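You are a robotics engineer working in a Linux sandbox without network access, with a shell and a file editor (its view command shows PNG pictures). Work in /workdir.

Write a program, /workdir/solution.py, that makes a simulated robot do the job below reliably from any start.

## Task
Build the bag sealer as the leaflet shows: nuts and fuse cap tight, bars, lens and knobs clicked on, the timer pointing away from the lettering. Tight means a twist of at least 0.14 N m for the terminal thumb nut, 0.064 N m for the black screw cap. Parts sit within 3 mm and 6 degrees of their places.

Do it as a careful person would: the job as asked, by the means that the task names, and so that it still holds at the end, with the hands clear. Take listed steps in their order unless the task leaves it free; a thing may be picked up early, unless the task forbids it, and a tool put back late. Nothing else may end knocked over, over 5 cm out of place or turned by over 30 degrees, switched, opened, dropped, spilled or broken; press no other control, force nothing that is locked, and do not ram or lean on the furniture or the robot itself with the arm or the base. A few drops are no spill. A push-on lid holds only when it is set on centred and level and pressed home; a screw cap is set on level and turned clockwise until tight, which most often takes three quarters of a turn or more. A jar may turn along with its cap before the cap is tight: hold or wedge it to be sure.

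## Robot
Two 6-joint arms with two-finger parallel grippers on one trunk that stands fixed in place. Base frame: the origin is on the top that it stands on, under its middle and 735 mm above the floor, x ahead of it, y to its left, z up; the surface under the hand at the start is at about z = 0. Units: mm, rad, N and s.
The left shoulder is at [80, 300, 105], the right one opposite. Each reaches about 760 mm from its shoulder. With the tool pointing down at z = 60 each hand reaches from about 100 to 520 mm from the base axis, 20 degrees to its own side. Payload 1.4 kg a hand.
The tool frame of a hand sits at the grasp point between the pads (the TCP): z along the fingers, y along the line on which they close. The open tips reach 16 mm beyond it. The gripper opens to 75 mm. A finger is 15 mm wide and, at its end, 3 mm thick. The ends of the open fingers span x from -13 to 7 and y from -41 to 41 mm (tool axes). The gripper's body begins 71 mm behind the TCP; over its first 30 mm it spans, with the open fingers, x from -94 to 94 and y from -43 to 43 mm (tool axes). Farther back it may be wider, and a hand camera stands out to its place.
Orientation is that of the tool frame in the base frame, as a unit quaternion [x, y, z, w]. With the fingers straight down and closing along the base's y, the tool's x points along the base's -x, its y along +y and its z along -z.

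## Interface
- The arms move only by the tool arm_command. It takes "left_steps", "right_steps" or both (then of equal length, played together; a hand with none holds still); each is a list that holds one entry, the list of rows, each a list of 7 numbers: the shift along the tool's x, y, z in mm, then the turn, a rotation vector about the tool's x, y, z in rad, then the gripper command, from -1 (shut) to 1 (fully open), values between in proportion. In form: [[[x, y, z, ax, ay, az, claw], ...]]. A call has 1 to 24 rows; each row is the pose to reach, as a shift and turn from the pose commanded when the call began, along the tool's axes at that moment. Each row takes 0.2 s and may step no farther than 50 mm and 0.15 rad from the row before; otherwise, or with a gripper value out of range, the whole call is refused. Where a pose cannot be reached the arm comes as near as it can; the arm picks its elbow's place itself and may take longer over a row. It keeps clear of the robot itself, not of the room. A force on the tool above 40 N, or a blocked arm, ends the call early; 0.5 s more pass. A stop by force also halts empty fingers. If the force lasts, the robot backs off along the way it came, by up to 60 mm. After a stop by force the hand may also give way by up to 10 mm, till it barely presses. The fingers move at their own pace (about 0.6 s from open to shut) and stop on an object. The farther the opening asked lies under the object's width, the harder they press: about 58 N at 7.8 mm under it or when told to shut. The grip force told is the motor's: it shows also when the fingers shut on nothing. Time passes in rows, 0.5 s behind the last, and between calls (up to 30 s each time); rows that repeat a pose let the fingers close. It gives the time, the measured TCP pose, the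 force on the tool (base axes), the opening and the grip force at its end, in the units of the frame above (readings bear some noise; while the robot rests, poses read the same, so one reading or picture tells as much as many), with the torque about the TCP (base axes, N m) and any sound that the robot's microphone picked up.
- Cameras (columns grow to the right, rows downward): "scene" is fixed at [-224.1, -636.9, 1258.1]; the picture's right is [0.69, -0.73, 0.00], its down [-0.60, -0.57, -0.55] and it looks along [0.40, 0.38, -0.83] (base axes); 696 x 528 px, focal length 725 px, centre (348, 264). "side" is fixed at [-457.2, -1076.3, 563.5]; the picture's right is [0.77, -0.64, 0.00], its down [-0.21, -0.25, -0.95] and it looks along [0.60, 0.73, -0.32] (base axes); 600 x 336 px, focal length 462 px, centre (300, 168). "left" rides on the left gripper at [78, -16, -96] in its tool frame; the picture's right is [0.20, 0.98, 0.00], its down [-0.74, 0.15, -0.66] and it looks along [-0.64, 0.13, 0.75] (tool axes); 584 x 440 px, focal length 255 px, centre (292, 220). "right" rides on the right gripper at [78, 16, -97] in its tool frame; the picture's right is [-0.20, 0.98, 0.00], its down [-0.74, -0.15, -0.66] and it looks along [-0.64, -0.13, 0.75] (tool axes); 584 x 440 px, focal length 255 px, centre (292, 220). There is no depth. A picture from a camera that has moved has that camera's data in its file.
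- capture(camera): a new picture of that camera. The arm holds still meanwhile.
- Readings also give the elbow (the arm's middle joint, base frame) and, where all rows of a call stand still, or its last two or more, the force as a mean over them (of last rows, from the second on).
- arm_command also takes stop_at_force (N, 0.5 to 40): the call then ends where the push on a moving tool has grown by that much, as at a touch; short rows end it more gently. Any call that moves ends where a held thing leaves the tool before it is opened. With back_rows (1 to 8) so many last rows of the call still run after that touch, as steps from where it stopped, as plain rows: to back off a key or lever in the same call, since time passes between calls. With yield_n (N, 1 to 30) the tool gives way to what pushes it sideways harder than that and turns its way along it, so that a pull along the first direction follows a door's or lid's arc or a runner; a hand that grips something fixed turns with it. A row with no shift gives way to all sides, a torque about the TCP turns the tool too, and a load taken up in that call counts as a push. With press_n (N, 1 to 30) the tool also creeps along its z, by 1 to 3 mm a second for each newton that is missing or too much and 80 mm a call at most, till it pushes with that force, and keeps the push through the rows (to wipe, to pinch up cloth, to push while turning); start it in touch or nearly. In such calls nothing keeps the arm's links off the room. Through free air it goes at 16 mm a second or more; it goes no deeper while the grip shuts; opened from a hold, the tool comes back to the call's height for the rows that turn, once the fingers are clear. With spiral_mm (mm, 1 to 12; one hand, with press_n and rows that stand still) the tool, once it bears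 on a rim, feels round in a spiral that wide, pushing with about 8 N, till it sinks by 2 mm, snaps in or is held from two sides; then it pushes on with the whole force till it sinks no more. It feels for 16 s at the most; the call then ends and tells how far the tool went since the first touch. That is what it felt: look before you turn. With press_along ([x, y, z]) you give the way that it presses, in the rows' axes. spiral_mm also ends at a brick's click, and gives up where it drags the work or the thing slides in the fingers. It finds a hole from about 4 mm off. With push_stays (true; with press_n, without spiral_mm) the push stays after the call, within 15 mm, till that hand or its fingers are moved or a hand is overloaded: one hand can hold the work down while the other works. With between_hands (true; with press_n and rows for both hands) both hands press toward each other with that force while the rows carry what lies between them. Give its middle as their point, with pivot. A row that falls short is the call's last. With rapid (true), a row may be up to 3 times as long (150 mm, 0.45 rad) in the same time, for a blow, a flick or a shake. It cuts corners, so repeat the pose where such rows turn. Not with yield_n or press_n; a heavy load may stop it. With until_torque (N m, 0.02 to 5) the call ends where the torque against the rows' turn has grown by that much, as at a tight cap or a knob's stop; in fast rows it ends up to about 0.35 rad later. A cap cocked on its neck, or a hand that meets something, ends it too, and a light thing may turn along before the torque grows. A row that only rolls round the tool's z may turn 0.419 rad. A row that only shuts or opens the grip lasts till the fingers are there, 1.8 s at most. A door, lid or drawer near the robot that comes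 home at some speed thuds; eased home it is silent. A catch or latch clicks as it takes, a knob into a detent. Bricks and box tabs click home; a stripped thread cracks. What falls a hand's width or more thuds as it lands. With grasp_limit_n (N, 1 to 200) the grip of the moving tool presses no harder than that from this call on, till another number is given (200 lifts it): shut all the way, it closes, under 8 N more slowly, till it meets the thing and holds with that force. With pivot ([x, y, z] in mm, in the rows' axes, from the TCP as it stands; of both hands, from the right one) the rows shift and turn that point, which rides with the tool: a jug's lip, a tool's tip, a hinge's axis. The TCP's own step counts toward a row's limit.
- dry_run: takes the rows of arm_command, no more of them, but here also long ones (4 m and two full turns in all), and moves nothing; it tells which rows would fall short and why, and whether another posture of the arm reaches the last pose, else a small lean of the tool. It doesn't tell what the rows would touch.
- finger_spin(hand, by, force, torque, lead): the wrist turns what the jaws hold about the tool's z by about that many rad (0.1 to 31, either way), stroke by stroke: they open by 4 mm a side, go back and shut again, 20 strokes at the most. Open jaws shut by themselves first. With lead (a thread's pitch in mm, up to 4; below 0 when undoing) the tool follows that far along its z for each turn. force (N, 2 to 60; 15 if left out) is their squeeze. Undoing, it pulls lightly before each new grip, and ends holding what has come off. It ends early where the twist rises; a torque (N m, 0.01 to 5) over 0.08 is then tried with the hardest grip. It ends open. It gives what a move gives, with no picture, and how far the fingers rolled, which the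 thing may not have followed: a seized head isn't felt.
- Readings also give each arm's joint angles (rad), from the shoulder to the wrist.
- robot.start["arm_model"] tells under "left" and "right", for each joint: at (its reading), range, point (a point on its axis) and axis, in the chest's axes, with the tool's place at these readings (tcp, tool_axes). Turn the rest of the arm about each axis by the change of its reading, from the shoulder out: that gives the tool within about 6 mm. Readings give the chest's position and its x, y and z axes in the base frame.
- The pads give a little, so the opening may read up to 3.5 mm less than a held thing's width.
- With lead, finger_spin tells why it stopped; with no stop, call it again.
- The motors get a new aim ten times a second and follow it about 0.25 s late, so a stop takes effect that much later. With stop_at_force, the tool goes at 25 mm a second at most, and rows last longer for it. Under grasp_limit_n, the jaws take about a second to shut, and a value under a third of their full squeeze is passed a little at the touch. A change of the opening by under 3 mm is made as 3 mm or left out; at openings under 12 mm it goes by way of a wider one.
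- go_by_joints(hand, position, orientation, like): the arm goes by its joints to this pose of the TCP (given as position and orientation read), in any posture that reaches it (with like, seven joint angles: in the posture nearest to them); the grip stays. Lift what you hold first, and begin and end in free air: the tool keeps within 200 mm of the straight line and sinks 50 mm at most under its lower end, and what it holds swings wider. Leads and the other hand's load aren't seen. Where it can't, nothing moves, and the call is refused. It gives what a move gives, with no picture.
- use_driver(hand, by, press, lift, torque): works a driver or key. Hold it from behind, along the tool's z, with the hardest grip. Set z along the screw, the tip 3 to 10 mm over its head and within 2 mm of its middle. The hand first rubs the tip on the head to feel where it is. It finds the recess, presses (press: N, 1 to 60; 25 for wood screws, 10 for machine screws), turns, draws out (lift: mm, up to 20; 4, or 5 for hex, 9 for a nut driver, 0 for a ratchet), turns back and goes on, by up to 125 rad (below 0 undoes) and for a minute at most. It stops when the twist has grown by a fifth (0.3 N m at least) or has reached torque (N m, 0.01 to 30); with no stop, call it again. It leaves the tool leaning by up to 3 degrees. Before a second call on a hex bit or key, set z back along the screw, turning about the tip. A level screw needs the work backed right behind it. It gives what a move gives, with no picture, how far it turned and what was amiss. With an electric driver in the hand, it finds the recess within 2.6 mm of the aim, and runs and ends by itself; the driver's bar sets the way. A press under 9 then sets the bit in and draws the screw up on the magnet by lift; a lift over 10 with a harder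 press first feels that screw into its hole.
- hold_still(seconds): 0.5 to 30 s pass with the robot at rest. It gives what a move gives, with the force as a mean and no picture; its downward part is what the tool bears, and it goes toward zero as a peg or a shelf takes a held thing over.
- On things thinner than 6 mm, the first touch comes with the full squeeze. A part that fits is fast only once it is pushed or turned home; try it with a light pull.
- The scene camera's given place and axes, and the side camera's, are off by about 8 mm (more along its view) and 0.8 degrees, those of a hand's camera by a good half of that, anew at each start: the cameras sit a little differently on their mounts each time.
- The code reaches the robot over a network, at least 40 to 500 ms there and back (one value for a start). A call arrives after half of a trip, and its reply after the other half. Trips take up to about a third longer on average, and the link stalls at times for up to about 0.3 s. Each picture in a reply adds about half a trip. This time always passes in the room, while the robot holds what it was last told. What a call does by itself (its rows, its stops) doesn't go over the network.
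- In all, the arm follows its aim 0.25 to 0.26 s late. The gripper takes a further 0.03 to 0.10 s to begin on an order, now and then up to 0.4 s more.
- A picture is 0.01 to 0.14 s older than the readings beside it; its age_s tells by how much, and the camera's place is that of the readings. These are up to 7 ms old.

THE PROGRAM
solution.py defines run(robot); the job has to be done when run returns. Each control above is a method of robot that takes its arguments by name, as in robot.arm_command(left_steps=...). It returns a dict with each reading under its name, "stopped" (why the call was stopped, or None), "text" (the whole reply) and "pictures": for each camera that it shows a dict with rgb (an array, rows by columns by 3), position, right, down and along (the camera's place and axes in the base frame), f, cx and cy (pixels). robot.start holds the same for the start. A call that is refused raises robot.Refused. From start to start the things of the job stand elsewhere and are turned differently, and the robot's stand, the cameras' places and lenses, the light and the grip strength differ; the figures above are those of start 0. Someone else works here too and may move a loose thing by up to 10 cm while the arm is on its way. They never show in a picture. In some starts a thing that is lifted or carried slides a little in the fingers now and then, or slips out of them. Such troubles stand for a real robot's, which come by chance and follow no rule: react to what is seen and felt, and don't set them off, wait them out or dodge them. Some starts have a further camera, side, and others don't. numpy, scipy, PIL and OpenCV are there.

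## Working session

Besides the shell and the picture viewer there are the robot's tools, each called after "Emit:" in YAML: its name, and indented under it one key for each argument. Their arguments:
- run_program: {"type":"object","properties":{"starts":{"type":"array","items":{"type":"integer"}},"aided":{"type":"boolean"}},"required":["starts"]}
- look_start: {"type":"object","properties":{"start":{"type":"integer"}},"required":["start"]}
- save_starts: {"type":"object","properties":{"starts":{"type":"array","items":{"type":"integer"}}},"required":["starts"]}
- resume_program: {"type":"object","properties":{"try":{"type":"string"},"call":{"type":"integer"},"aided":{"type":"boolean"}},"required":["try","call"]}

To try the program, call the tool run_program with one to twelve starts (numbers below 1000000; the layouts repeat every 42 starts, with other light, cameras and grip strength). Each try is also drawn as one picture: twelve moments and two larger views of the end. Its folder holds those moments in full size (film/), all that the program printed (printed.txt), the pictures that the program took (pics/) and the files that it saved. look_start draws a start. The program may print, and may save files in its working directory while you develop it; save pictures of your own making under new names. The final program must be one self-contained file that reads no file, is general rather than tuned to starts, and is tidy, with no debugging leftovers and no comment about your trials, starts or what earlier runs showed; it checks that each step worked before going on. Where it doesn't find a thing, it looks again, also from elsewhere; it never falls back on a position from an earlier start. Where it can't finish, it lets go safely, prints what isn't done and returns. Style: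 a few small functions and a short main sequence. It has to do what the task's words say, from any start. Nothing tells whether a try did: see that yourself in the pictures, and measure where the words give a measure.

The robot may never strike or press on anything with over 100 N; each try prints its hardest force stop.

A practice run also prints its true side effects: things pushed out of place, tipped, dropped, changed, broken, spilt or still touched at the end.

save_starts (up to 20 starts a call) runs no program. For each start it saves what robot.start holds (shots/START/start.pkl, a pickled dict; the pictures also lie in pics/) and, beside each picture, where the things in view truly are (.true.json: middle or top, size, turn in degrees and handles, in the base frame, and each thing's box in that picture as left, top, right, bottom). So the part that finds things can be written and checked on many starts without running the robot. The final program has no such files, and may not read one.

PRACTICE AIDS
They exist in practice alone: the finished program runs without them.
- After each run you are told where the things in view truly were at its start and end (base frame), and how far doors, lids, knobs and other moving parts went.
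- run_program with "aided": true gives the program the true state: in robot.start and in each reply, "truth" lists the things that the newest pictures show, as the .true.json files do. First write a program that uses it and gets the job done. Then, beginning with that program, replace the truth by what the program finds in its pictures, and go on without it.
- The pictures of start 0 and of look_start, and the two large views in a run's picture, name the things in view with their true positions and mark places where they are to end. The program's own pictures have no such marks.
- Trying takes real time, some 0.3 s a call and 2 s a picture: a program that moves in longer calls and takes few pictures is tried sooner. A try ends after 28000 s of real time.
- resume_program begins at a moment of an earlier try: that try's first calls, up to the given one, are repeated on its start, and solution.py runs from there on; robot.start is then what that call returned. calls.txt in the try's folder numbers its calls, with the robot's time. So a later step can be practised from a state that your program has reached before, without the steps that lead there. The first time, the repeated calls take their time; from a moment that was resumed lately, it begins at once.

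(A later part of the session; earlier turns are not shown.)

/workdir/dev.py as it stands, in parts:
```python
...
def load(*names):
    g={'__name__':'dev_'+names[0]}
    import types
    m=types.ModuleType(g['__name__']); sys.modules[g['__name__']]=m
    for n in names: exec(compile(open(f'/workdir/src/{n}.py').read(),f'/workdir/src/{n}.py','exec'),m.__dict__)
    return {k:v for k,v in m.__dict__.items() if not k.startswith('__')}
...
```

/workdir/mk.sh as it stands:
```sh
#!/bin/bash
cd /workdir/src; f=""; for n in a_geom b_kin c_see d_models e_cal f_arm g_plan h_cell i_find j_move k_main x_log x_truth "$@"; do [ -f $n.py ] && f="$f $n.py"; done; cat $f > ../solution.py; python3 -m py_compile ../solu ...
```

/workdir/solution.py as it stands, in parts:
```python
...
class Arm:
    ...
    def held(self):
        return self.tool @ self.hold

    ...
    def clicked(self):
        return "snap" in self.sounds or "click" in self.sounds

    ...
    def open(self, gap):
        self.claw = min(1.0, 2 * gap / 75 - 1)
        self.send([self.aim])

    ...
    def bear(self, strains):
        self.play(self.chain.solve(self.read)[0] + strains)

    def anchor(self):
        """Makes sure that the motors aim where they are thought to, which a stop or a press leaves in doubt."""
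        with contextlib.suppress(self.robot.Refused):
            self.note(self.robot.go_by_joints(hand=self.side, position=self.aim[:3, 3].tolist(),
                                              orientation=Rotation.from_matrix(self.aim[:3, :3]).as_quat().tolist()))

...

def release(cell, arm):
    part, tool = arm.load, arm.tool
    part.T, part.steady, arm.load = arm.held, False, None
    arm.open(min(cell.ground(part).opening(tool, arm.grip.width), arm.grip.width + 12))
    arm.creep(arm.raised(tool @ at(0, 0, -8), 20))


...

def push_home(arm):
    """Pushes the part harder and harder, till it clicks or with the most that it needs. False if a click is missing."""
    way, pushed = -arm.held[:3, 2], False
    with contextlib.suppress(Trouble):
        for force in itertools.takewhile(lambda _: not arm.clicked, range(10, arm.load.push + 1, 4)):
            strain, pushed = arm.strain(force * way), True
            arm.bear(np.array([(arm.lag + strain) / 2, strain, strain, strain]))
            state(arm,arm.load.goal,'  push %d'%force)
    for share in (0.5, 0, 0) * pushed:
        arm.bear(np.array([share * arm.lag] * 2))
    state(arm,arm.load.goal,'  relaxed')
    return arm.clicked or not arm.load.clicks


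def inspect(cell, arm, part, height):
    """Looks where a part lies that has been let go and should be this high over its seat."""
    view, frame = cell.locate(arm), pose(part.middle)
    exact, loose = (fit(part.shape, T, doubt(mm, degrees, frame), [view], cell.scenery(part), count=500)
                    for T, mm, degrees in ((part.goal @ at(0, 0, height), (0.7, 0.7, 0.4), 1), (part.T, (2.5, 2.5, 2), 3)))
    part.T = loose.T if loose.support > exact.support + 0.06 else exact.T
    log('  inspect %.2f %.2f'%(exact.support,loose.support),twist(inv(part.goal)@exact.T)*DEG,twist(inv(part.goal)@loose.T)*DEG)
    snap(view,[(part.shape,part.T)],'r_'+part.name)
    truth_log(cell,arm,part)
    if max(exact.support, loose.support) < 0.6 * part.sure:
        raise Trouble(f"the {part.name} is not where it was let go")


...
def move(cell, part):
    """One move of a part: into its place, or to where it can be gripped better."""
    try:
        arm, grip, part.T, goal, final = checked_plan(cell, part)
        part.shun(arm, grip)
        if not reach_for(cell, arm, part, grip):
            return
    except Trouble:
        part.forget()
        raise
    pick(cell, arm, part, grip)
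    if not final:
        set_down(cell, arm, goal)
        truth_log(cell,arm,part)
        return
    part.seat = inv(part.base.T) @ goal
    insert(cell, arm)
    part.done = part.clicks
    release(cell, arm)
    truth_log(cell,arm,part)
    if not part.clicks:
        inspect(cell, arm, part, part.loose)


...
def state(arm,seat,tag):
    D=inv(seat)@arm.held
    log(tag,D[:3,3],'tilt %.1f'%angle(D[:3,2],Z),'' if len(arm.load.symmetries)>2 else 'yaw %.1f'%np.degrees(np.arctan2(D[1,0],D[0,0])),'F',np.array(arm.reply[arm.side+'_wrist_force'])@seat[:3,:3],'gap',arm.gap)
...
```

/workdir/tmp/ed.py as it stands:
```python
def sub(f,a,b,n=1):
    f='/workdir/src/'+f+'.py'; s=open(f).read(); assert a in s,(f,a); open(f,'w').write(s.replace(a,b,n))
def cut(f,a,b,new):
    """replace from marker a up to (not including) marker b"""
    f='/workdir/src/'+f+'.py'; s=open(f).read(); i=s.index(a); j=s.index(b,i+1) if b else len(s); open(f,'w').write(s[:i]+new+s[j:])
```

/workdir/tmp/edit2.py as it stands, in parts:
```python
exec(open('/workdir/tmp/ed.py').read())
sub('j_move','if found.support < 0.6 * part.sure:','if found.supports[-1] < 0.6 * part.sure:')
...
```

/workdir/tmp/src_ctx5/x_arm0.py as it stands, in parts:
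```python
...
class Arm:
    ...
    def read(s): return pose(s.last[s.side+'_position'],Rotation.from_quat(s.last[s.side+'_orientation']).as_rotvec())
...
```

```bash
cd /workdir && cat src/h_cell.py
```

```text
# ---------------------------------------------------------------- the work cell

SURVEY = [(0, 340, 175, 9, 0), (0, 430, 150, 13, 0), (25, 430, 150, 13, 0), (40, 340, 175, 9, 0), (15, 340, 175, 9, 0),
          (35, 230, 175, 5, 0), (30, 180, 165, 3, 100), (-10, 230, 175, 5, 0), (-30, 180, 165, 3, -100), (-55, 230, 175, 5, 0),
          (-70, 330, 175, 9, 0), (-45, 340, 175, 9, 0), (-30, 430, 150, 13, 0), (-15, 340, 175, 9, 0)]


class Cell:
    """The two arms and all that is known to be on the table."""

    def __init__(self, robot):
        self.arms = [Arm(robot, side) for side in ("left", "right")]
        self.arms[0].other, self.arms[1].other = self.arms[::-1]
        self.body, self.rest = Thing("body", body_shape()), Thing("rest", REST)
        self.parts = parts(self.body)
        self.trays = [Thing("tray", tray_shape(colour), outline=tray_outline(colour)) for colour in (BLUE, GREY)]
        self.obstacles = [Thing("mast", Shape([rod(55, 0, 110, BLACK, at(30, -20))]), np.eye(4))]
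        self.views, self.surveys, self.known = [], 0, False

    def things(self, *but):
        return [thing for thing in (self.body, *self.trays, self.rest, *self.parts) if thing.T is not None and thing not in but]

    def scenery(self, *but):
        return [(thing.shape, thing.T) for thing in self.things(*but)]

    def ground(self, *but):
        return Ground(self.things(*but) + self.obstacles)

    def level(self, points):
        """The height of the table, the tray or the body's deck under each point."""
        within = lambda thing, *half: (abs(place(inv(thing.T), points)[..., :2]) < half).all(-1)
        return np.maximum(DECK * within(self.body, 175, 55), 6 * (within(self.trays[0], 103, 118) | within(self.trays[1], 103, 118)))

    def survey(self):
        """Looks over the table with each hand, each time from other places, and finds each camera's colour cast and place."""
        ground, shift, self.views = self.ground(), [8 * np.sin(2 * self.surveys), 0, 0, 0, 0], []
        self.surveys += 1
        for arm in self.arms:
            arm.anchor()
            self.travel(arm, posture(arm, *PARKED))
            arm.open(75)
        for arm in self.arms:
            views = []
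            for stop in SURVEY:
                choices = posture(arm, *np.add(stop, shift)) + np.outer(np.arange(0, 0.6, 0.05), UP)
                self.travel(arm, choices[np.argmax(ground.clearance(arm.forward(choices), 75, 20) > 0)], ground)
                views.append(arm.look())
            self.travel(arm, posture(arm, *PARKED), ground)
            gain = TABLE / np.median([tone for view in views for tone in table_tone(view.rgb)], 0)
            arm.gain = arm.gain * gain
            for view in views:
                view.rgb *= gain
                view.T, view.near = arm.given, []
            arm.mount = inv(fit(fingers(75), np.eye(4), doubt((2.5, 2.9, 6), 0.4, arm.given), views[::4]).T) @ arm.given
            for view in views:
                view.near = [(fingers(75, 0.7), inv(arm.mount))]
            self.views += views
        self.place_views()

    def place_views(self):
        for view in self.views:
            view.tool = moved(view.read, view.slopes @ view.arm.flaws)
            view.T = view.tool @ view.arm.mount

    def calibrate(self, marks, blurs):
        """Finds the flaws of both arms together with the places of some large things."""
        cov = block_diag(*[np.diag(FLAW_SIZE ** 2)] * 2, *[doubt((15, 15, 0.01), (0.001, 0.001, 4))] * len(marks))
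        slots = np.split(np.eye(len(cov)), np.cumsum([len(FLAW_SIZE)] * 2 + [6] * len(marks))[:-1])
        for blur in blurs:
            sights = []
            for view, (mark, slot) in itertools.product(self.views, zip(marks, slots[2:])):
                if view.pixels(place(mark.T, mark.outline.points))[1].mean() > 0.2:
                    frame = inv(mark.T) @ view.tool
                    H = slot - adjoint(frame) @ view.slopes @ slots[self.arms.index(view.arm)]
                    sights.append(Sight(view, mark.outline, mark.T, [(m.outline, m.T) for m in marks if m is not mark], H, doubt(0.5, 0.2, frame)))
            found = align(sights, cov, 400, blur, sum((FLAW_MEAN - arm.flaws) @ slot for arm, slot in zip(self.arms, slots)))
            for arm, slot in zip(self.arms, slots):
                arm.flaws = arm.flaws + slot @ found.step
            for mark, slot in zip(marks, slots[2:]):
                mark.T = moved(mark.T, slot @ found.step)
            self.place_views()
        log('calibrated', found.support)

    def travel(self, arm, goal, ground=None):
        """Goes to these joint angles, with the shoulder raised on the way as far as the things on the table ask."""
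        ground, start = ground or self.ground(), arm.chain.solve(arm.aim)[0][0]
        load = place(arm.hold, arm.load.points) if arm.load else np.zeros((0, 3))
        arm.offset = np.eye(4)
        for margin, lifts in itertools.product((16, 6), sorted(itertools.product((0, 0.1, 0.2, 0.35, 0.5, 0.7), repeat=2), key=sum)):
            path = np.array([start, goal]) + np.outer(lifts, UP)
            if ground.clearance(arm.forward(np.linspace(*path, 40)), arm.gap, margin, load).min() > 0:
                return arm.follow([q for q, lift in zip(path, lifts) if lift] + [goal], 30 if arm.load else 45)
        raise Trouble(f"the {arm.side} arm has no free way")

    def make_way(self, arm, tool):
        """Parks the other hand out of this one's way to a pose."""
        aside, parked = (posture(arm.other, *spot) for spot in (ASIDE, PARKED))
        choices = [aside] if abs(tool[1, 3] - arm.other.chain.points[0, 1]) < 170 else [aside, parked]
        if abs(choices - arm.other.q).max(1).min() > 0.1:
            self.travel(arm.other, choices[-1])

    def approach(self, arm, tool, least):
        """Goes to where the hand is safely above a pose, and gives that height."""
        self.make_way(arm, tool)
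        ground, load = self.ground(), place(arm.hold, arm.load.points) if arm.load else np.zeros((0, 3))
        height = next((h for h in range(least, 140, 10) if ground.clearance(arm.forward(arm.raised(tool, h)), arm.gap, 10, load) > 4), 140)
        self.travel(arm, arm.raised(tool, height), ground)
        return height

    def locate(self, arm):
        """Takes a picture and corrects the hand's pose by how the body shows in it."""
        view, body, tool = arm.look(), self.body, arm.tool
        others = self.scenery(body) + ([(arm.load.shape, arm.held)] if arm.load else [])
        fits = []
        for size in itertools.takewhile(lambda _: not fits or fits[0].support < 0.6, (1.5, 5)):
            fits.append(fit(body.shape, body.T, doubt(size, size / 3, inv(body.T) @ tool), [view], others, count=1500))
        found = fits[-1] if fits[-1].support > fits[0].support + 0.02 else fits[0]
        if found.support < 0.35:
            snap(view,[(body.shape,body.T)],'lost')
            raise Trouble("the body is not where it was")
        log('    locate',*('%.2f'%f.support for f in fits), twist(inv(tool) @ body.T @ inv(found.T) @ tool)*DEG)
        arm.offset = body.T @ inv(found.T) @ arm.offset
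        view.T = arm.tool @ arm.mount
        return view

    def measure(self, arm, view):
        """Finds how the part sits in the fingers. The farther it seems to have slid in them, the better that has to show."""
        part, tool, pads = arm.load, arm.tool, pose(place(arm.taken, arm.grip.contact))
        if not arm.holds:
            raise Trouble(f"the {part.name} is not well in the fingers")

        def refit(hold, mm=1, degrees=2, across=1.0):
            cov = doubt((mm, 0.2 * across, mm if mm > 1 else part.sharp), (across, degrees, 0.7 * across), inv(hold) @ pads)
            found = fit(part.shape, tool @ hold, cov, [view], self.scenery())
            return found.support, inv(tool) @ found.T

        (best, hold), taken = refit(arm.taken), arm.taken
        log('    measure %.2f'%best, twist(inv(pads)@hold@inv(taken)@pads)*DEG)
        for swing, mm, degrees in [(0, 4, 10)] + [(swing, 1, 2) for swing in (-5, 5, -10, 10) if not part.round]:
            support, slid = refit(refit(pads @ turn(Y, swing) @ inv(pads) @ taken, mm, degrees, 0.1)[1])
            slide = twist(inv(pads) @ slid @ inv(taken) @ pads)
            support -= 0.04 + 0.012 * norm(slide[:3]) + 0.2 * norm(slide[3:])
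            if support > best:
                log('    SLID %.2f'%support, slide*DEG)
                best, hold, arm.taken = support, slid, slid
        arm.hold = inv(tool) @ pointed(part, tool @ hold, [view], 25)
        snap(view,[(part.shape,arm.held),(self.body.shape,self.body.T)],'m_'+part.name)
```

```bash
cd /workdir && sed -n 505,548p runs/025_start4/log.txt | cut -c1-200; grep -n -B6 -A8 "heard: snap" runs/025_start{3,6,8,10}/log.txt | grep -E "push|relaxed|heard|==" | cut -c1-170 | head -70
```

```text
    see h40 [74.7] [0.4 1.8 1.1 0.1 0.  0. ] miss [ 0.3  0.2 37.7 -0.1  0.4  0.2]
    settled 1 0.6 [0.3] extra 
    see h14 [74.5 77.2] [-0.   2.   0.7  0.1  0.1  0. ] miss [ 1.  -0.2 14.1 -0.1  0.7 -0.2]
      bore lens [ -0.  -20.9]
    settled 1 0.2 [-0.5] extra 
    see h0 [74.4 74.2 69.1] [ 0.9  4.2 -0.7  0.2  0.   0.1] miss [-0.8  1.9  1.8 -0.3  0.3 -0.2]
  gap 14.9 width 15.5 35.4
    measure 0.66 [-0.9 -0.1 -2.   0.1  1.2 -0. ]
    locate 0.74 [-0.7 -1.1 -0.2 -0.   0.1 -0.3]
    measure 0.52 [-1.1  0.  -1.5  0.3  0.9 -0. ]
    SLID 0.61 [ 1.4  0.  -5.   0.   3.8 -0. ]
    locate 0.70 [ 1.2  0.2  0.1 -0.  -0.   0.2]
    measure 0.70 [ 0.  0. -0. -0. -0. -0.]
  miss [-0.2 -1.5 -0.8] tilt 0.1 t 1220.1
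    settled 6 0.1 [-0.6] extra 
    locate 0.68 [-0.3  0.  -0.3 -0.2 -0.2 -0.1]
    measure 0.68 [ 0.   0.1 -0.  -0.   0.  -0. ]
  miss [-0.4 -0.1 -0.9] tilt 0.3 t 1229.8
  lined [ 0.3 -0.5 14.7] tilt 1.0  F [ 0.5  0.7 -0.2] gap 14.9
  entered [0.2 0.1 8.1] tilt 0.4  F [0.5 1.4 0.7] gap 14.9
  slid [-1.3  0.1  2.8] tilt 0.3  F [-0.9 -1.8  3.1] gap 14.9
    locate 0.66 [-0.4  0.2  0.4 -0.1 -0.4 -0.2]
    measure 0.73 [ 0.2  0.  -0.1 -0.   0.1 -0. ]
  looked [-0.8  0.3  2.5] tilt 0.2  F [-0.9 -1.8  3.1] gap 14.9
  TRUE lens (array([0.6, 0.4, 1.9]), 2, np.float64(-29.0))
  push 10 [-0.2  0.   2. ] tilt 0.2  F [-0.8 -3.3 10.4] gap 14.9
  push 14 [-0.2  0.4  1.6] tilt 0.4  F [-0.4 -1.1 12.9] gap 14.9
      >> heard: snap ['heard']
  push 18 [-0.4  0.7  1.2] tilt 0.5  F [ 0.2 -3.2 19.2] gap 14.9
      >> heard: pop ['heard']
  relaxed [-0.4  0.4  2.2] tilt 0.2  F [ 0.5 -0.8  1. ] gap 14.9
  TRUE lens (array([0.6, 0.4, 1.9]), 0, np.float64(-30.0))
== cap t 1244.1 cpu 113
plan cap right take 0.4 on 10.2 direct 16.8 spots 171 contact [ 0  0 20] tilt 90.0 inset 7
    see h40 [65.5] [-1.3 -0.5 -0.3 -0.4  0.1 -0. ] miss [ 1.3 -0.8 38.9  0.2  0.4  0.5]
    settled 0 0.6 [-0.1] extra 
    see h14 [66.1 59. ] [-1.5 -0.8 -0.1 -0.2  0.6  0. ] miss [ 0.7 -0.5 14.1  0.2  0.9  0.2]
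      bore cap [-0. 76.]
plan cap right take 2.9 on 4.0 direct 7.0 spots 0 contact [ 0  0 20] tilt 52.5 inset 11
    see h40 [58.3] [ 2.5 -0.3 -0.2 -0.7  0.4  0. ] miss [19.8  1.4 29.1  0.3 -0.3  1.1]
    settled 2 0.8 [0.5] extra 
    see h14 [59.5 62.1] [ 2.8  0.4  1.6 -0.9  1.6 -0. ] miss [ 8.5  1.3  9.5 -0.1  1.   0.6]
      bore cap [ -0. -20.]
    settled 1 0.8 [-0.2] extra 
runs/025_start3/log.txt-513-  push 10 [0.2 1.6 1. ] tilt 1.2 yaw 0.2 F [0.7 0.1 9. ] gap 8.5
runs/025_start3/log.txt-514-  push 14 [-0.2  1.8  0.5] tilt 1.3 yaw 0.2 F [ 2.  -1.5 15. ] gap 8.5
runs/025_start3/log.txt-515-  push 18 [-0.4  2.3 -0.3] tilt 1.3 yaw 0.2 F [ 0.9  0.5 17.2] gap 8.5
runs/025_start3/log.txt-516-  push 22 [-1.1  3.2 -2. ] tilt 1.7 yaw 0.2 F [ 0.2 -0.4 21.2] gap 8.5
runs/025_start3/log.txt:517:      >> heard: snap ['heard']
runs/025_start3/log.txt-518-  push 26 [-1.1  3.6 -3.5] tilt 1.9 yaw 0.2 F [-3.   3.3 21.9] gap 8.5
runs/025_start3/log.txt-519-  relaxed [ 0.6  1.6 -0.4] tilt 1.4 yaw 0.1 F [ 0.3 -0.6 -0.1] gap 8.5
runs/025_start3/log.txt-521-== bar t 1433.6 cpu 173
runs/025_start3/log.txt-596-  push 10 [ 1.1  0.1 -0.3] tilt 1.9 yaw 0.3 F [ 2.7 -0.8  9.2] gap 9.0
runs/025_start3/log.txt-597-  push 14 [ 0.8  0.  -1.4] tilt 1.9 yaw 0.2 F [ 1.2  0.1 14.2] gap 9.0
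runs/025_start3/log.txt-598-  push 18 [ 0.3  0.2 -2.1] tilt 1.9 yaw 0.3 F [-0.   2.  17.4] gap 9.0
runs/025_start3/log.txt:599:      >> heard: snap ['heard']
runs/025_start3/log.txt-600-  push 22 [-0.6  1.  -3.5] tilt 1.8 yaw 0.3 F [-1.7  2.3 19.2] gap 9.0
runs/025_start3/log.txt-601-  relaxed [ 0.7 -1.2 -1.3] tilt 1.8 yaw 0.2 F [1.2 0.5 0.9] gap 9.0
runs/025_start3/log.txt-603-== spring t 1631.7 cpu 203
runs/025_start3/log.txt-700-  push 10 [-1.2 -1.1  0.4] tilt 1.4 yaw -0.4 F [1.2 2.2 8.2] gap 26.8
runs/025_start3/log.txt-701-  push 14 [-1. -1.  0.] tilt 1.6 yaw -0.4 F [ 0.7  0.2 11.1] gap 26.8
runs/025_start3/log.txt:702:      >> heard: snap ['heard']
runs/025_start3/log.txt-703-  push 18 [-0.9 -0.7 -1.2] tilt 1.6 yaw -0.3 F [ 0.2  0.3 16.6] gap 26.8
runs/025_start3/log.txt-704-  relaxed [-1.4 -1.2 -0.8] tilt 1.6 yaw -0.2 F [ 1.5 -0.7  0.3] gap 26.8
runs/025_start3/log.txt-706-== lens t 1796.1 cpu 209
runs/025_start3/log.txt-732-  push 10 [0.6 0.6 1.7] tilt 0.9  F [ 0.9 -5.1 13. ] gap 14.8
runs/025_start3/log.txt-733-  push 14 [1.5 1.  0.9] tilt 1.0  F [ 0.1 -3.3 15.2] gap 14.8
runs/025_start3/log.txt:734:      >> heard: snap ['heard']
runs/025_start3/log.txt-735-  push 18 [ 1.4  1.1 -0.5] tilt 1.1  F [-0.4  3.3 16.1] gap 14.8
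runs/025_start3/log.txt-736-  relaxed [ 0.5 -0.1  1.5] tilt 0.7  F [-0.7 -1.4  0.4] gap 14.8
runs/025_start3/log.txt-738-== cap t 1846.5 cpu 211
runs/025_start3/log.txt-1651-  push 10 [-2.4  1.8 -3.2] tilt 2.1  F [ 1.3 -0.2  6.8] gap 37.2
runs/025_start3/log.txt-1652-  push 14 [-4.2  2.6 -5.6] tilt 2.7  F [ 0.1  0.1 11.4] gap 37.2
runs/025_start3/log.txt-1653-  push 18 [-4.4  2.8 -6.5] tilt 2.9  F [-1.3 -0.3 13.7] gap 37.2
runs/025_start3/log.txt:1654:      >> heard: snap ['heard']
runs/025_start3/log.txt-1655-  push 22 [-4.9  2.2 -7.9] tilt 3.1  F [-3.2  1.5 16.7] gap 37.2
runs/025_start3/log.txt-1656-  relaxed [-1.8  1.3 -3.9] tilt 2.1  F [-2.  -0.1 -0.8] gap 37.2
runs/025_start6/log.txt-833-  push 10 [-0.4 -0.2  1.2] tilt 0.6 yaw -0.4 F [-0.7  1.4  7. ] gap 9.2
runs/025_start6/log.txt-834-  push 14 [ 0.5  0.6 -0. ] tilt 0.6 yaw -0.3 F [-0.2  0.7 12.2] gap 9.2
runs/025_start6/log.txt-835-  push 18 [-0.4 -0.4 -1.1] tilt 0.5 yaw -0.4 F [ 0.   0.6 17.5] gap 9.2
runs/025_start6/log.txt:836:      >> heard: snap ['heard']
runs/025_start6/log.txt-837-  push 22 [ 0.1  0.6 -2.4] tilt 0.7 yaw -0.1 F [-0.1  0.5 21.8] gap 9.2
runs/025_start6/log.txt-838-  relaxed [-0.8 -0.7 -0.3] tilt 0.9 yaw -0.2 F [0.9 0.2 1. ] gap 9.2
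runs/025_start6/log.txt-840-== bar t 1891.0 cpu 201
runs/025_start6/log.txt-865-  push 10 [-0.5 -0.1  1.5] tilt 0.3 yaw -0.1 F [0.5 0.8 7.4] gap 9.2
runs/025_start6/log.txt-866-  push 14 [0.4 0.8 0.4] tilt 0.4 yaw 0.2 F [ 2.4 -0.6 14.1] gap 9.2
runs/025_start6/log.txt:867:      >> heard: snap ['heard']
runs/025_start6/log.txt-868-  push 18 [ 0.3  0.8 -1.2] tilt 0.4 yaw 0.2 F [ 1.  -0.6 19. ] gap 9.2
runs/025_start6/log.txt-869-  relaxed [-0.2 -0.2  0.2] tilt 0.4 yaw 0.1 F [-0.4  0.9  0.1] gap 9.2
runs/025_start6/log.txt-871-== spring t 1939.6 cpu 204
runs/025_start6/log.txt-1029-  push 10 [ 1.6 -2.   1.1] tilt 1.4 yaw -0.7 F [-6.9  2.1 13.7] gap 26.5
runs/025_start6/log.txt:1030:      >> heard: snap ['heard']
runs/025_start6/log.txt-1031-  push 14 [ 1.9 -2.3 -1. ] tilt 1.6 yaw -0.8 F [-3.   0.  12.6] gap 26.5
runs/025_start6/log.txt-1032-  relaxed [ 1.3 -1.6  0.9] tilt 1.3 yaw -0.7 F [ 1.2 -1.8 -1.1] gap 26.5
runs/025_start6/log.txt-1034-== lens t 2287.1 cpu 214
runs/025_start6/log.txt-1060-  push 10 [-1.1  1.2  1.2] tilt 0.8  F [ 1.5 -0.9  9.7] gap 15.0
runs/025_start6/log.txt-1061-  push 14 [-1.4  1.2  0.2] tilt 0.8  F [ 0.5 -1.1 13.5] gap 15.0
runs/025_start6/log.txt:1062:      >> heard: snap ['heard']
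runs/025_start6/log.txt-1063-  push 18 [-1.7  1.5 -1.2] tilt 0.9  F [ 1.4  0.8 18.3] gap 15.0
runs/025_start6/log.txt-1064-  relaxed [-1.6 -0.2  0.6] tilt 0.8  F [-0.7  0.6 -0.7] gap 15.0
runs/025_start6/log.txt-1066-== cap t 2366.2 cpu 216
runs/025_start6/log.txt-1299-  push 10 [-3.2  0.1 -4. ] tilt 1.5  F [ 0.8 -0.9  8.5] gap 38.1
runs/025_start6/log.txt-1300-  push 14 [-4.3  1.1 -5.4] tilt 2.0  F [ 0.4  0.8 12.9] gap 38.1
runs/025_start6/log.txt:1301:      >> heard: snap ['heard']
runs/025_start6/log.txt-1302-  push 18 [-4.3  1.2 -6.8] tilt 2.0  F [ 0.7  0.1 18.7] gap 38.1
runs/025_start6/log.txt-1303-  relaxed [-1.5 -2.1 -4. ] tilt 1.0  F [0.6 1.1 2.9] gap 38.1
runs/025_start8/log.txt-403-  push 10 [ 0.2 -0.1  1.2] tilt 2.5 yaw -0.1 F [ 0.1 -0.5  7.3] gap 8.9
runs/025_start8/log.txt-404-  push 14 [ 0.2  0.3 -0.8] tilt 2.6 yaw 0.0 F [ 0.6 -1.7 13.7] gap 9.0
runs/025_start8/log.txt:405:      >> heard: snap ['heard']
runs/025_start8/log.txt-406-  push 18 [ 0.4  1.1 -2.2] tilt 2.8 yaw 0.2 F [-0.4 -0.9 17.6] gap 9.1
runs/025_start8/log.txt-407-  relaxed [-1.7 -0.2 -0.2] tilt 2.7 yaw -0.2 F [-0.2  1.8 -0.8] gap 9.1
runs/025_start8/log.txt-409-== bar t 1032.7 cpu 98
runs/025_start8/log.txt-447-  push 10 [ 0.3 -0.5 -0.1] tilt 2.3 yaw -0.7 F [-1.8  1.5  6.6] gap 8.9
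runs/025_start8/log.txt-448-  push 14 [ 1.6  0.7 -0.8] tilt 2.3 yaw -0.5 F [ 0.4 -0.4 13.4] gap 8.9
```

```bash
cd /workdir && cat src/g_plan.py
```

```text
# ---------------------------------------------------------------- the parts, how each may be held, and where it goes

class Thing:
    def __init__(self, name, shape, T=None, outline=None):
        self.name, self.shape, self.T, self.outline = name, shape, T, outline or shape


@dataclass
class Grip:
    """A point of a part between the pads, the hand's pose on the part, and the part's width there."""
    contact: np.ndarray
    tool: np.ndarray
    width: float
    cost: float
    final: bool


RESTS = {"insulator": (0, 90), "strip": (0,), "bar": (0, 98), "spring": (0, 90), "fuse": (0, 90), "lever": (0,), "pin": (90,), "knob": (0, 120, 180)}
RIMS = {"cap": 9.5, "lens": 6.4, "timer": 7}
TILTS = np.arange(-180, 180, 7.5)
TO_CAMERA = unit(np.array([78, 0, -105]))


class Part(Thing):
    """
    seat: its place on its base. depth: how far above that it first meets the base. stop: how far above it the
    sliding ends. turns: its symmetry about z. holds: (x, z, width) of the places to grip it by; those with a
    turn of the hand added serve only to lay it down anew. push: the most force that it takes to get it home.
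    twist: the torque that makes it tight. thread: the least number of turns that this takes.
    """

    def __init__(self, name, base, seat, depth, stop, turns, holds, squeeze, push=0, twist=0.0, thread=0):
        super().__init__(name, SHAPES[name], outline=Shape(SHAPES[name].solids[:1]) if name == "pin" else None)
        self.base, self.seat, self.depth, self.stop = base, seat, depth, stop
        self.squeeze, self.push, self.clicks, self.twist, self.thread = squeeze, push, push > 20, twist, thread
        self.points = self.shape.sample(5)
        self.middle = (self.shape.points.min(0) + self.shape.points.max(0)) / 2
        self.tip, self.loose = self.shape.points[:, 2].min(), stop * bool(twist)
        self.round = np.ptp(self.shape.points[:, 0]) < 90
        self.symmetries = turn(Z, np.arange(turns) * 360 / turns)
        self.rests = RESTS.get(name, (0, 90, 180))
        self.perches = {"lever": (13, 0), "strip": (9, 0)}.get(name, (0,))
        self.steady, self.done, self.sure = False, False, 0.33 if name == "fuse" else 0.45
        self.hinged, self.sharp = name == "lever", 0.25 if name == "spring" else 1.0
        self.grips, self.dislike, self.missed = [], np.zeros((2, 1)), []
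        spins = [0] if turns > 1 else range(0, 360, 15 if self.round else 180)
        for (x, z, width, *spare), spin, inset in itertools.product(holds, spins, (7, 11, 13)):
            tools = at(x, 0, z) @ turn(Z, spin) @ (*spare, np.eye(4))[0] @ turn(Y, TILTS + 180) @ at(1, 0, -inset)
            blind = (abs(tools[:, 2, :3] @ TO_CAMERA) < 0.45) * (name in RIMS)
            costs = 0.06 * abs(x - holds[0][0]) + 0.3 * (inset > 7) + 1.2 * (inset > 11) + 1.25 * len(spare) + 8 * blind
            self.grips += [Grip(np.array([x, 0, z]), tool, width, cost, not spare) for tool, cost in zip(tools, costs)]

    @property
    def goal(self):
        return self.base.T @ self.seat

    def shun(self, arm, tried):
        """Makes an arm and a grip that have been tried, and the grips like it, less welcome."""
        self.dislike[int(arm.side == "right")] += 0.5
        for grip in self.grips:
            grip.cost += 2.5 * (angle(grip.tool[:3, 2], tried.tool[:3, 2]) < 10)

    def forget(self):
        """Gives up the pose, and makes its spot less believable."""
        self.missed.append(place(self.T, self.middle))
        self.T = None

    def ends(self, z):
        """The points at this height that have to be in place: one for a round part, else two."""
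        return np.array([(0, 0, z)] if self.round else [(k * (30 if self.hinged else 60), 0, z) for k in SIDES])


def parts(body):
    """The parts in the leaflet's order."""
    along = lambda z, width, *xs: [(x, z, width) for x in xs]
    lever = Part("lever", body, HINGE @ turn(Y, -9.5), 25, 16, 1, along(3.5, 25.4, 60, 40, 85), 58)
    return [Part("insulator", body, SEAL, 6.4, 0, 2, along(10.5, 14, 0, -22, 22), 45),
            Part("strip", body, SEAL @ at(0, 0, 15.7), 16.5, 8, 2, along(0.8, 6, 0, -25, 25), 15),
            *(Part("nut", body, SEAL @ at(82 * k, 0, 19.3), 12.9, 6, 24, [(0, 10, 20.7)], 50, twist=0.14, thread=6) for k in SIDES),
            Part("cover", body, SEAL, 16.8, 0, 2, along(13.5, 19, 0, -20, 20), 15),
            *(Part("bar", body, SEAL @ at(0, 18.8 * k, 1.4), 9.8, 5, 2, [(0, 25, 9.4), (0, 23, 25.4, turn(Z, 90))], 58, 38) for k in (1, -1)),
            Part("spring", body, SPRING_PEG, 17.7, 0, 24, [(0, 31, 17)], 15),
            Part("fuse", body, HOLDER, 19.2, 4, 24, [(0, 27, 6)], 15),
            Part("timer", body, DIAL @ at(0, 0, 1.8), 10.8, 5, 1, [(0, 11, 28)], 58, 38),
            Part("lens", body, LAMP, 8.8, 3.5, 24, [(0, 7.5, 15.5)], 40, 38),
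            Part("cap", body, HOLDER @ at(0, 0, 5.2), 27, 6, 24, [(0, 20, 23), (0, 15, 29.7, ACROSS)], 35, twist=0.064, thread=2),
            lever,
            Part("pin", body, HINGE @ at(0, -19.6) @ ACROSS, 45.3, 0, 24, [(0, 11, 17.4), (0, -12, 5.4, turn(Z, 0))], 58, 10),
            Part("knob", lever, at(262, 0, 10.5), 12, 6, 24, [(0, 26, 39)], 58, 38)]


# ---------------------------------------------------------------- free room

BULK = Shape([*(box((-94, 94), (y, y + 21.5), (-101, -71), BLACK) for y in (-43, 0, 21.5)), box((-94, 100), (-55, 55), (-130, -101), BLACK),
              lathe([(30, -225), (62, -190), (62, -145)], BLACK, at(-44), 8)]).sample(14)
HAND = KDTree(np.vstack([BULK[(BULK[:, 0] < 10) & (abs(BULK[:, 1]) < 44)], fingers(40).sample(14), [(78, 16, -96), (78, -16, -96)]]))


@functools.cache
def finger_points(gap):
    return fingers(gap).sample(3.5)


class Ground:
    """The heights of the things on the table, in cells of 1 mm."""
    corner, size = np.array([-150, -750]), np.array([950, 1550])

    def __init__(self, things):
        self.grown = {0: np.zeros(self.size, np.float32)}
        for thing in things:
            for solid in thing.shape.solids:
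                ends = place(thing.T, solid.points)[:, :2] - self.corner
                (x0, y0), (x1, y1) = np.clip([ends.min(0) - 1, ends.max(0) + 2], 0, self.size).astype(int)
                a, b, c, d = np.float32(solid.planes @ inv(thing.T) @ at(*self.corner)).T[..., None, None]
                x, y = np.ogrid[x0:x1, y0:y1]
                level = -(a * np.float32(x) + b * np.float32(y) + d) / np.where(abs(c) < 1e-4, 1e-4, c)
                upper = c.ravel() > -1e-4
                top, cells = level[upper].min(0), self.grown[0][x0:x1, y0:y1]
                np.maximum(cells, np.where(top >= level[~upper].max(0), top, 0), out=cells)

    def heights(self, points, margin):
        """The height of all that lies within the margin of each point."""
        if margin not in self.grown:
            self.grown[margin] = cv2.dilate(self.grown[0], np.ones((2 * margin + 1,) * 2, np.uint8))
        cells = np.clip(points[..., :2] - self.corner + 0.5, 0, self.size - 1).astype(int)
        return self.grown[margin][cells[..., 0], cells[..., 1]]

    def gap(self, points, margin):
        return (points[..., 2] - self.heights(points, margin)).min(-1)

    def drop(self, part, T):
        """The pose moved straight down or up till the part just touches what is under it."""
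        return at(0, 0, -self.gap(place(T, part.points), 0)) @ T

    def clearance(self, tools, gap, margin, load=np.zeros((0, 3))):
        """By how much the hand and its load keep the margin at each of the poses."""
        points, bulk = np.vstack([finger_points(round(gap)), load]), max(margin, 7)
        return np.minimum(self.gap(place(tools, points), margin) - margin, self.gap(place(tools, BULK), bulk) - bulk)

    def opening(self, tool, width):
        """The widest useful opening of the fingers round something this wide."""
        return next((width + extra for extra in (16, 12, 9) if self.clearance(tool, width + extra, 2) > -1), width + 6)


# ---------------------------------------------------------------- choosing grips and ways

PARKED, ASIDE = (25, 300, 175, 9, 0), (65, 260, 175, 7, 0)


def posture(arm, outward, radius, height, pitch, roll):
    """Joint angles for a hand that is swung outward from straight ahead, mirrored for the right arm."""
    k = 1 if arm.side == "left" else -1
    T = at(*arm.chain.points[0, :2]) @ turn(Z, outward * k) @ at(radius, 0, height) @ turn(Y, -pitch) @ turn(Z, roll * k) @ DOWN
    return arm.chain.solve(T)[0][0]


def crowding(arm, q, tools):
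    """A cost that rises steeply as the hand comes near the foot or the upper arm of an arm in this posture."""
    foot, shoulder, elbow = arm.chain.links(q)[2].swapaxes(0, 1)[:3]
    points = np.stack([foot - 35 * Z, foot, *np.linspace(shoulder, elbow, 8)], 1)
    distances = HAND.query(place(inv(tools), points), distance_upper_bound=150)[0]
    return np.minimum(([82, 82] + [72] * 8) / distances, 2).max(1) ** 8


def effort(arm, tools, ground, width, push=0):
    """How awkward each pose is for a hand that opens round something this wide, and pushes down; endless where it cannot."""
    lean = np.degrees(np.arccos(np.clip(-tools[..., 2, 2], -1, 1)))
    cost = (lean / 30) ** 2 + (tools[..., 2, 1] / 0.25) ** 2
    good = (lean < 62) & (abs(tools[..., 2, 1]) < 0.6)
    for refused in arm.refused:
        good &= norm((tools - refused) * [1, 1, 1, 0.015], axis=(-2, -1)) > 0.22
    if good.any():
        q, room = arm.chain.solve(tools[good] @ inv(arm.flaw(arm.chain.zero)))
        if push:
            strain = -push * (tools[good][:, 2:3, :3] @ arm.chain.jacobian(q)[:, :3])[:, 0] / STIFFNESS
            room = np.minimum(room, arm.chain.solve(arm.chain.forward(q + strain))[1] + 0.06)
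            cost[good] += (norm(strain[:, 3:], axis=1) / 0.2) ** 4
        cost[good] += (0.25 / np.maximum(room, 0.01)) ** 2
        good[good] = room > 0.09
    if good.any():
        cost[good] += crowding(arm, q[room > 0.09], tools[good]) + crowding(arm.other, posture(arm.other, *ASIDE)[None], tools[good])
        tight = np.minimum(ground.clearance(tools[good], width, 1), ground.clearance(tools[good], width + 6, 1))
        cost[good] += 1.5 * (ground.clearance(tools[good], width + 12, 3) < -1) + 0.7 * (tight < 1.5) + (tight < 0) * (8 - 4 * tight)
        good[good] = tight > -3
    return np.where(good, cost, np.inf)


def options(arms, part, ground, *places):
    """For each arm and grip: which of the part's symmetric poses suits best at all of the places (pose, push), and its cost."""
    tools = part.symmetries @ np.array([grip.tool for grip in part.grips])[:, None]
    widths, cost = np.array([grip.width for grip in part.grips]), np.zeros((2, *tools.shape[:2]))
    for (k, arm), (T, push), width in itertools.product(enumerate(arms), places, set(widths)):
        cost[k, widths == width] += effort(arm, T @ tools[widths == width], ground, width, push) / len(places)
    return places[0][0] @ part.symmetries[cost.argmin(2)], cost.min(2) + [grip.cost for grip in part.grips] + part.dislike


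def resting_places(cell, part, ground):
    """Poses in which a part may be laid down for a new grip, on free and level spots all over the table."""
    tilts = [tilt for tilt in part.rests if tilt < 100 and (part.name, tilt) != ("fuse", 0)]
    yaws = lambda tilt: range(0, 360, 30) if tilt or len(part.symmetries) == 1 else range(0, 180, 180 if part.round else 30)
    ways = [turn(Z, yaw) @ turn(X, tilt) @ pose(-part.middle) for tilt in tilts for yaw in yaws(tilt)]
    shifts = np.array(sorted(itertools.product(range(-48, 49, 12), range(-72, 73, 24), [0]), key=norm))
    for way, x, y in itertools.product(ways, (190, 290, 390), (-330, -160, 0, 160, 330)):
        spots, points = shifts + [x, y, 0], place(way, part.points)
        under, level = spots[:, None] + points * [1.3, 1.3, 0], cell.level(spots)
        free = (cell.level(under) == level[:, None]).all(1) & (ground.heights(under, 10).max(1) < level + 2)
        free &= ((level < DECK) | (way[2, 2] > 0.9)) & (norm(abs(spots) - cell.arms[0].chain.points[0], axis=1) > 175)
        for k in np.flatnonzero(free)[:1]:
            yield at(*spots[k, :2], level[k] - points[:, 2].min()) @ way


def plan(cell, part):
    """The first move on the cheapest way to the seat: arm, grip, the part's pose as taken and as put, and whether that is the seat."""
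    ground = cell.ground(part)
    starts, taking = options(cell.arms, part, ground, (part.T, 0))
    home = (part.goal, 28) if part.clicks else (part.goal @ at(0, 0, part.stop), 0)
    ends, seating = options(cell.arms, part, ground, home, (part.goal @ at(0, 0, part.depth + 3), 0))
    onward = seating = seating + np.where([grip.final for grip in part.grips], 0, np.inf)
    spots = [options(cell.arms, part, ground, (T, 0)) for T in resting_places(cell, part, ground)] if (taking + seating).min() > taking.min() + 6 else []
    if spots:
        poses, costs = map(np.array, zip(*spots))
        slants = np.arange(-5, 6) if part.name == "bar" else np.arange(-3, 4)
        putting = np.array([np.roll(costs.reshape(len(spots), 2, -1, len(TILTS)), -k, 3).reshape(costs.shape) + 3.4 * abs(k / slants[-1]) ** 3 for k in slants])
        for _ in range(3):
            via = putting + 4 + (costs + onward).min((1, 2))[:, None, None]
            onward = np.minimum(seating, via.min((0, 1)))
    k, g = np.unravel_index((taking + onward).argmin(), taking.shape)
    log('plan',part.name,cell.arms[k].side,'take %.1f on %.1f direct %.1f'%(taking[k,g],onward[k,g],(taking+seating).min()),'spots',len(spots),'contact',part.grips[g].contact,'tilt',TILTS[g%len(TILTS)],'inset %.0f'%(inv(part.grips[g].tool)@np.r_[part.grips[g].contact,1])[2])
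    if not np.isfinite(taking + onward)[k, g]:
        raise Trouble(f"no hand can get the {part.name} to its place")
    arm, grip = cell.arms[k], part.grips[g]
    if seating[k, g] <= onward[k, g]:
        return arm, grip, starts[k, g], part.goal @ inv(home[0]) @ ends[k, g], True
    choices = []
    for slant, spot in np.transpose(np.unravel_index(via[:, :, k, g].argsort(None)[:12], via.shape[:2])):
        other = g - g % len(TILTS) + (g + slants[slant]) % len(TILTS)
        T = poses[spot, k, other] @ part.grips[other].tool @ inv(grip.tool)
        T = pose((poses[spot, k, other] - landed(cell, part, T))[:3, 3] * [1, 1, 0]) @ T
        choices.append((via[slant, spot, k, g] + effort(arm, T @ grip.tool[None], ground, grip.width)[0], T))
    return arm, grip, starts[k, g], min(choices, key=lambda choice: choice[0])[1], False


def checked_plan(cell, part):
    """The best move whose poses the robot says that it can reach."""
    for _ in range(80):
        arm, grip, start, end, final = chosen = plan(cell, part)
        for T in (start, end, end @ at(0, 0, part.depth + 3))[:2 + final]:
            cell.make_way(arm, T @ grip.tool)
            if not arm.reaches(T @ grip.tool, grip.width + 12):
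                break
        else:
            return chosen
    raise Trouble(f"no hand can reach the {part.name}")


def best_stroke(cell, part):
    """The arm, and the longest clockwise run of its hand's poses round a part that is to be screwed down."""
    ground, runs = cell.ground(part), []
    for arm, grip in itertools.product(cell.arms, part.grips[:2 * len(TILTS)]):
        tools = part.goal @ at(0, 0, 3) @ turn(Z, -np.arange(0, 720, 7.5)) @ grip.tool
        cost = np.tile(effort(arm, tools[:48], ground, grip.width + 6), 2)
        for good, run in itertools.groupby(range(96), key=lambda k: cost[k] < 6):
            run = list(run)[:24]
            if good:
                runs.append((len(run) - 3 * (cost[run].mean() + 5 * grip.cost), arm, grip, tools[run]))
    if not runs or len(max(runs, key=lambda run: run[0])[3]) < 4:
        raise Trouble(f"no hand can turn the {part.name}")
    return max(runs, key=lambda run: run[0])[1:]
```

```bash
cd /workdir && cat > tmp/p1.py <<'EOF'
exec(open('/workdir/tmp/ed.py').read())
sub('f_arm','''        return "snap" in self.sounds or "click" in self.sounds''','''        return max(self.sounds.rfind("snap"), self.sounds.rfind("click")) > self.sounds.rfind("pop")''')
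sub('f_arm','''    def anchor(self):''','''    def press(self, force):
        strain = self.strain(force)
        self.bear(np.array([(self.lag + strain) / 2, strain, strain, strain]))

    def relax(self):
        for share in (0.5, 0, 0):
            self.bear(np.array([share * self.lag] * 2))

    def anchor(self):''')
cut('j_move','def push_home(arm):','def inspect(','''def push_home(arm):
    """Pushes the part harder and harder, till a step past its click or with the most that it needs. False if it does not stay clicked."""
    way, forces = -arm.held[:3, 2], range(10, arm.load.push + 1, 4)
    try:
        for force in forces:
            last = arm.clicked or force == forces[-1]
            arm.press(force * way)
            state(arm,arm.load.goal,'  push %d'%force)
            if last:
                arm.relax()
                state(arm,arm.load.goal,'  relaxed')
                if arm.clicked:
                    break
    except Trouble:
        arm.relax()
    return arm.clicked or not arm.load.clicks


''')
sub('k_main','''    part.done = part.clicks
    release(cell, arm)
''','''    try:
        release(cell, arm)
    finally:
        part.done = part.clicks and arm.clicked
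''')
EOF
cat tmp/ed.py; python3 tmp/p1.py; ./mk.sh; grep -n "def push_home" -A22 solution.py; cat ov.sh
```

```text
def sub(f,a,b,n=1):
    f='/workdir/src/'+f+'.py'; s=open(f).read(); assert a in s,(f,a); open(f,'w').write(s.replace(a,b,n))
def cut(f,a,b,new):
    """replace from marker a up to (not including) marker b"""
    f='/workdir/src/'+f+'.py'; s=open(f).read(); i=s.index(a); j=s.index(b,i+1) if b else len(s); open(f,'w').write(s[:i]+new+s[j:])
1634:def push_home(arm):
1635-    """Pushes the part harder and harder, till a step past its click or with the most that it needs. False if it does not stay clicked."""
1636-    way, forces = -arm.held[:3, 2], range(10, arm.load.push + 1, 4)
1637-    try:
1638-        for force in forces:
1639-            last = arm.clicked or force == forces[-1]
1640-            arm.press(force * way)
1641-            state(arm,arm.load.goal,'  push %d'%force)
1642-            if last:
1643-                arm.relax()
1644-                state(arm,arm.load.goal,'  relaxed')
1645-                if arm.clicked:
1646-                    break
1647-    except Trouble:
1648-        arm.relax()
1649-    return arm.clicked or not arm.load.clicks
1650-
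1651-
1652-def inspect(cell, arm, part, height):
1653-    """Looks where a part lies that has been let go and should be this high over its seat."""
1654-    view, frame = cell.locate(arm), pose(part.middle)
1655-    exact, loose = (fit(part.shape, T, doubt(mm, degrees, frame), [view], cell.scenery(part), count=500)
1656-                    for T, mm, degrees in ((part.goal @ at(0, 0, height), (0.7, 0.7, 0.4), 1), (part.T, (2.5, 2.5, 2), 3)))
#!/bin/bash
# overview of a run: time per part and troubles
r=$1; shift
for d in $(ls -d runs/${r}_start* | sort -V); do s=${d##*start}; if [ $# -gt 0 ] && ! [[ " $* " == *" $s "* ]]; then continue; fi
echo "#$s: $(grep -E '^==|TROUBLE|^end|NOT FOUND|SLID|^  lined|^plan' $d/log.txt | awk '/^==/{printf " |%s@%d",$2,$4; next} /^end/{printf " |END@%d cpu%d",$3,$5; next} /TROUBLE/{$1=""; gsub(/ the /," "); printf " !%s!",substr($0,1,44); next} /NOT FOUND/{printf " ?%s",$2; next} /SLID/{printf "~"; next} /lined/{printf "."; next} /^plan/{printf " %s",substr($3,1,1)}')"; done
```

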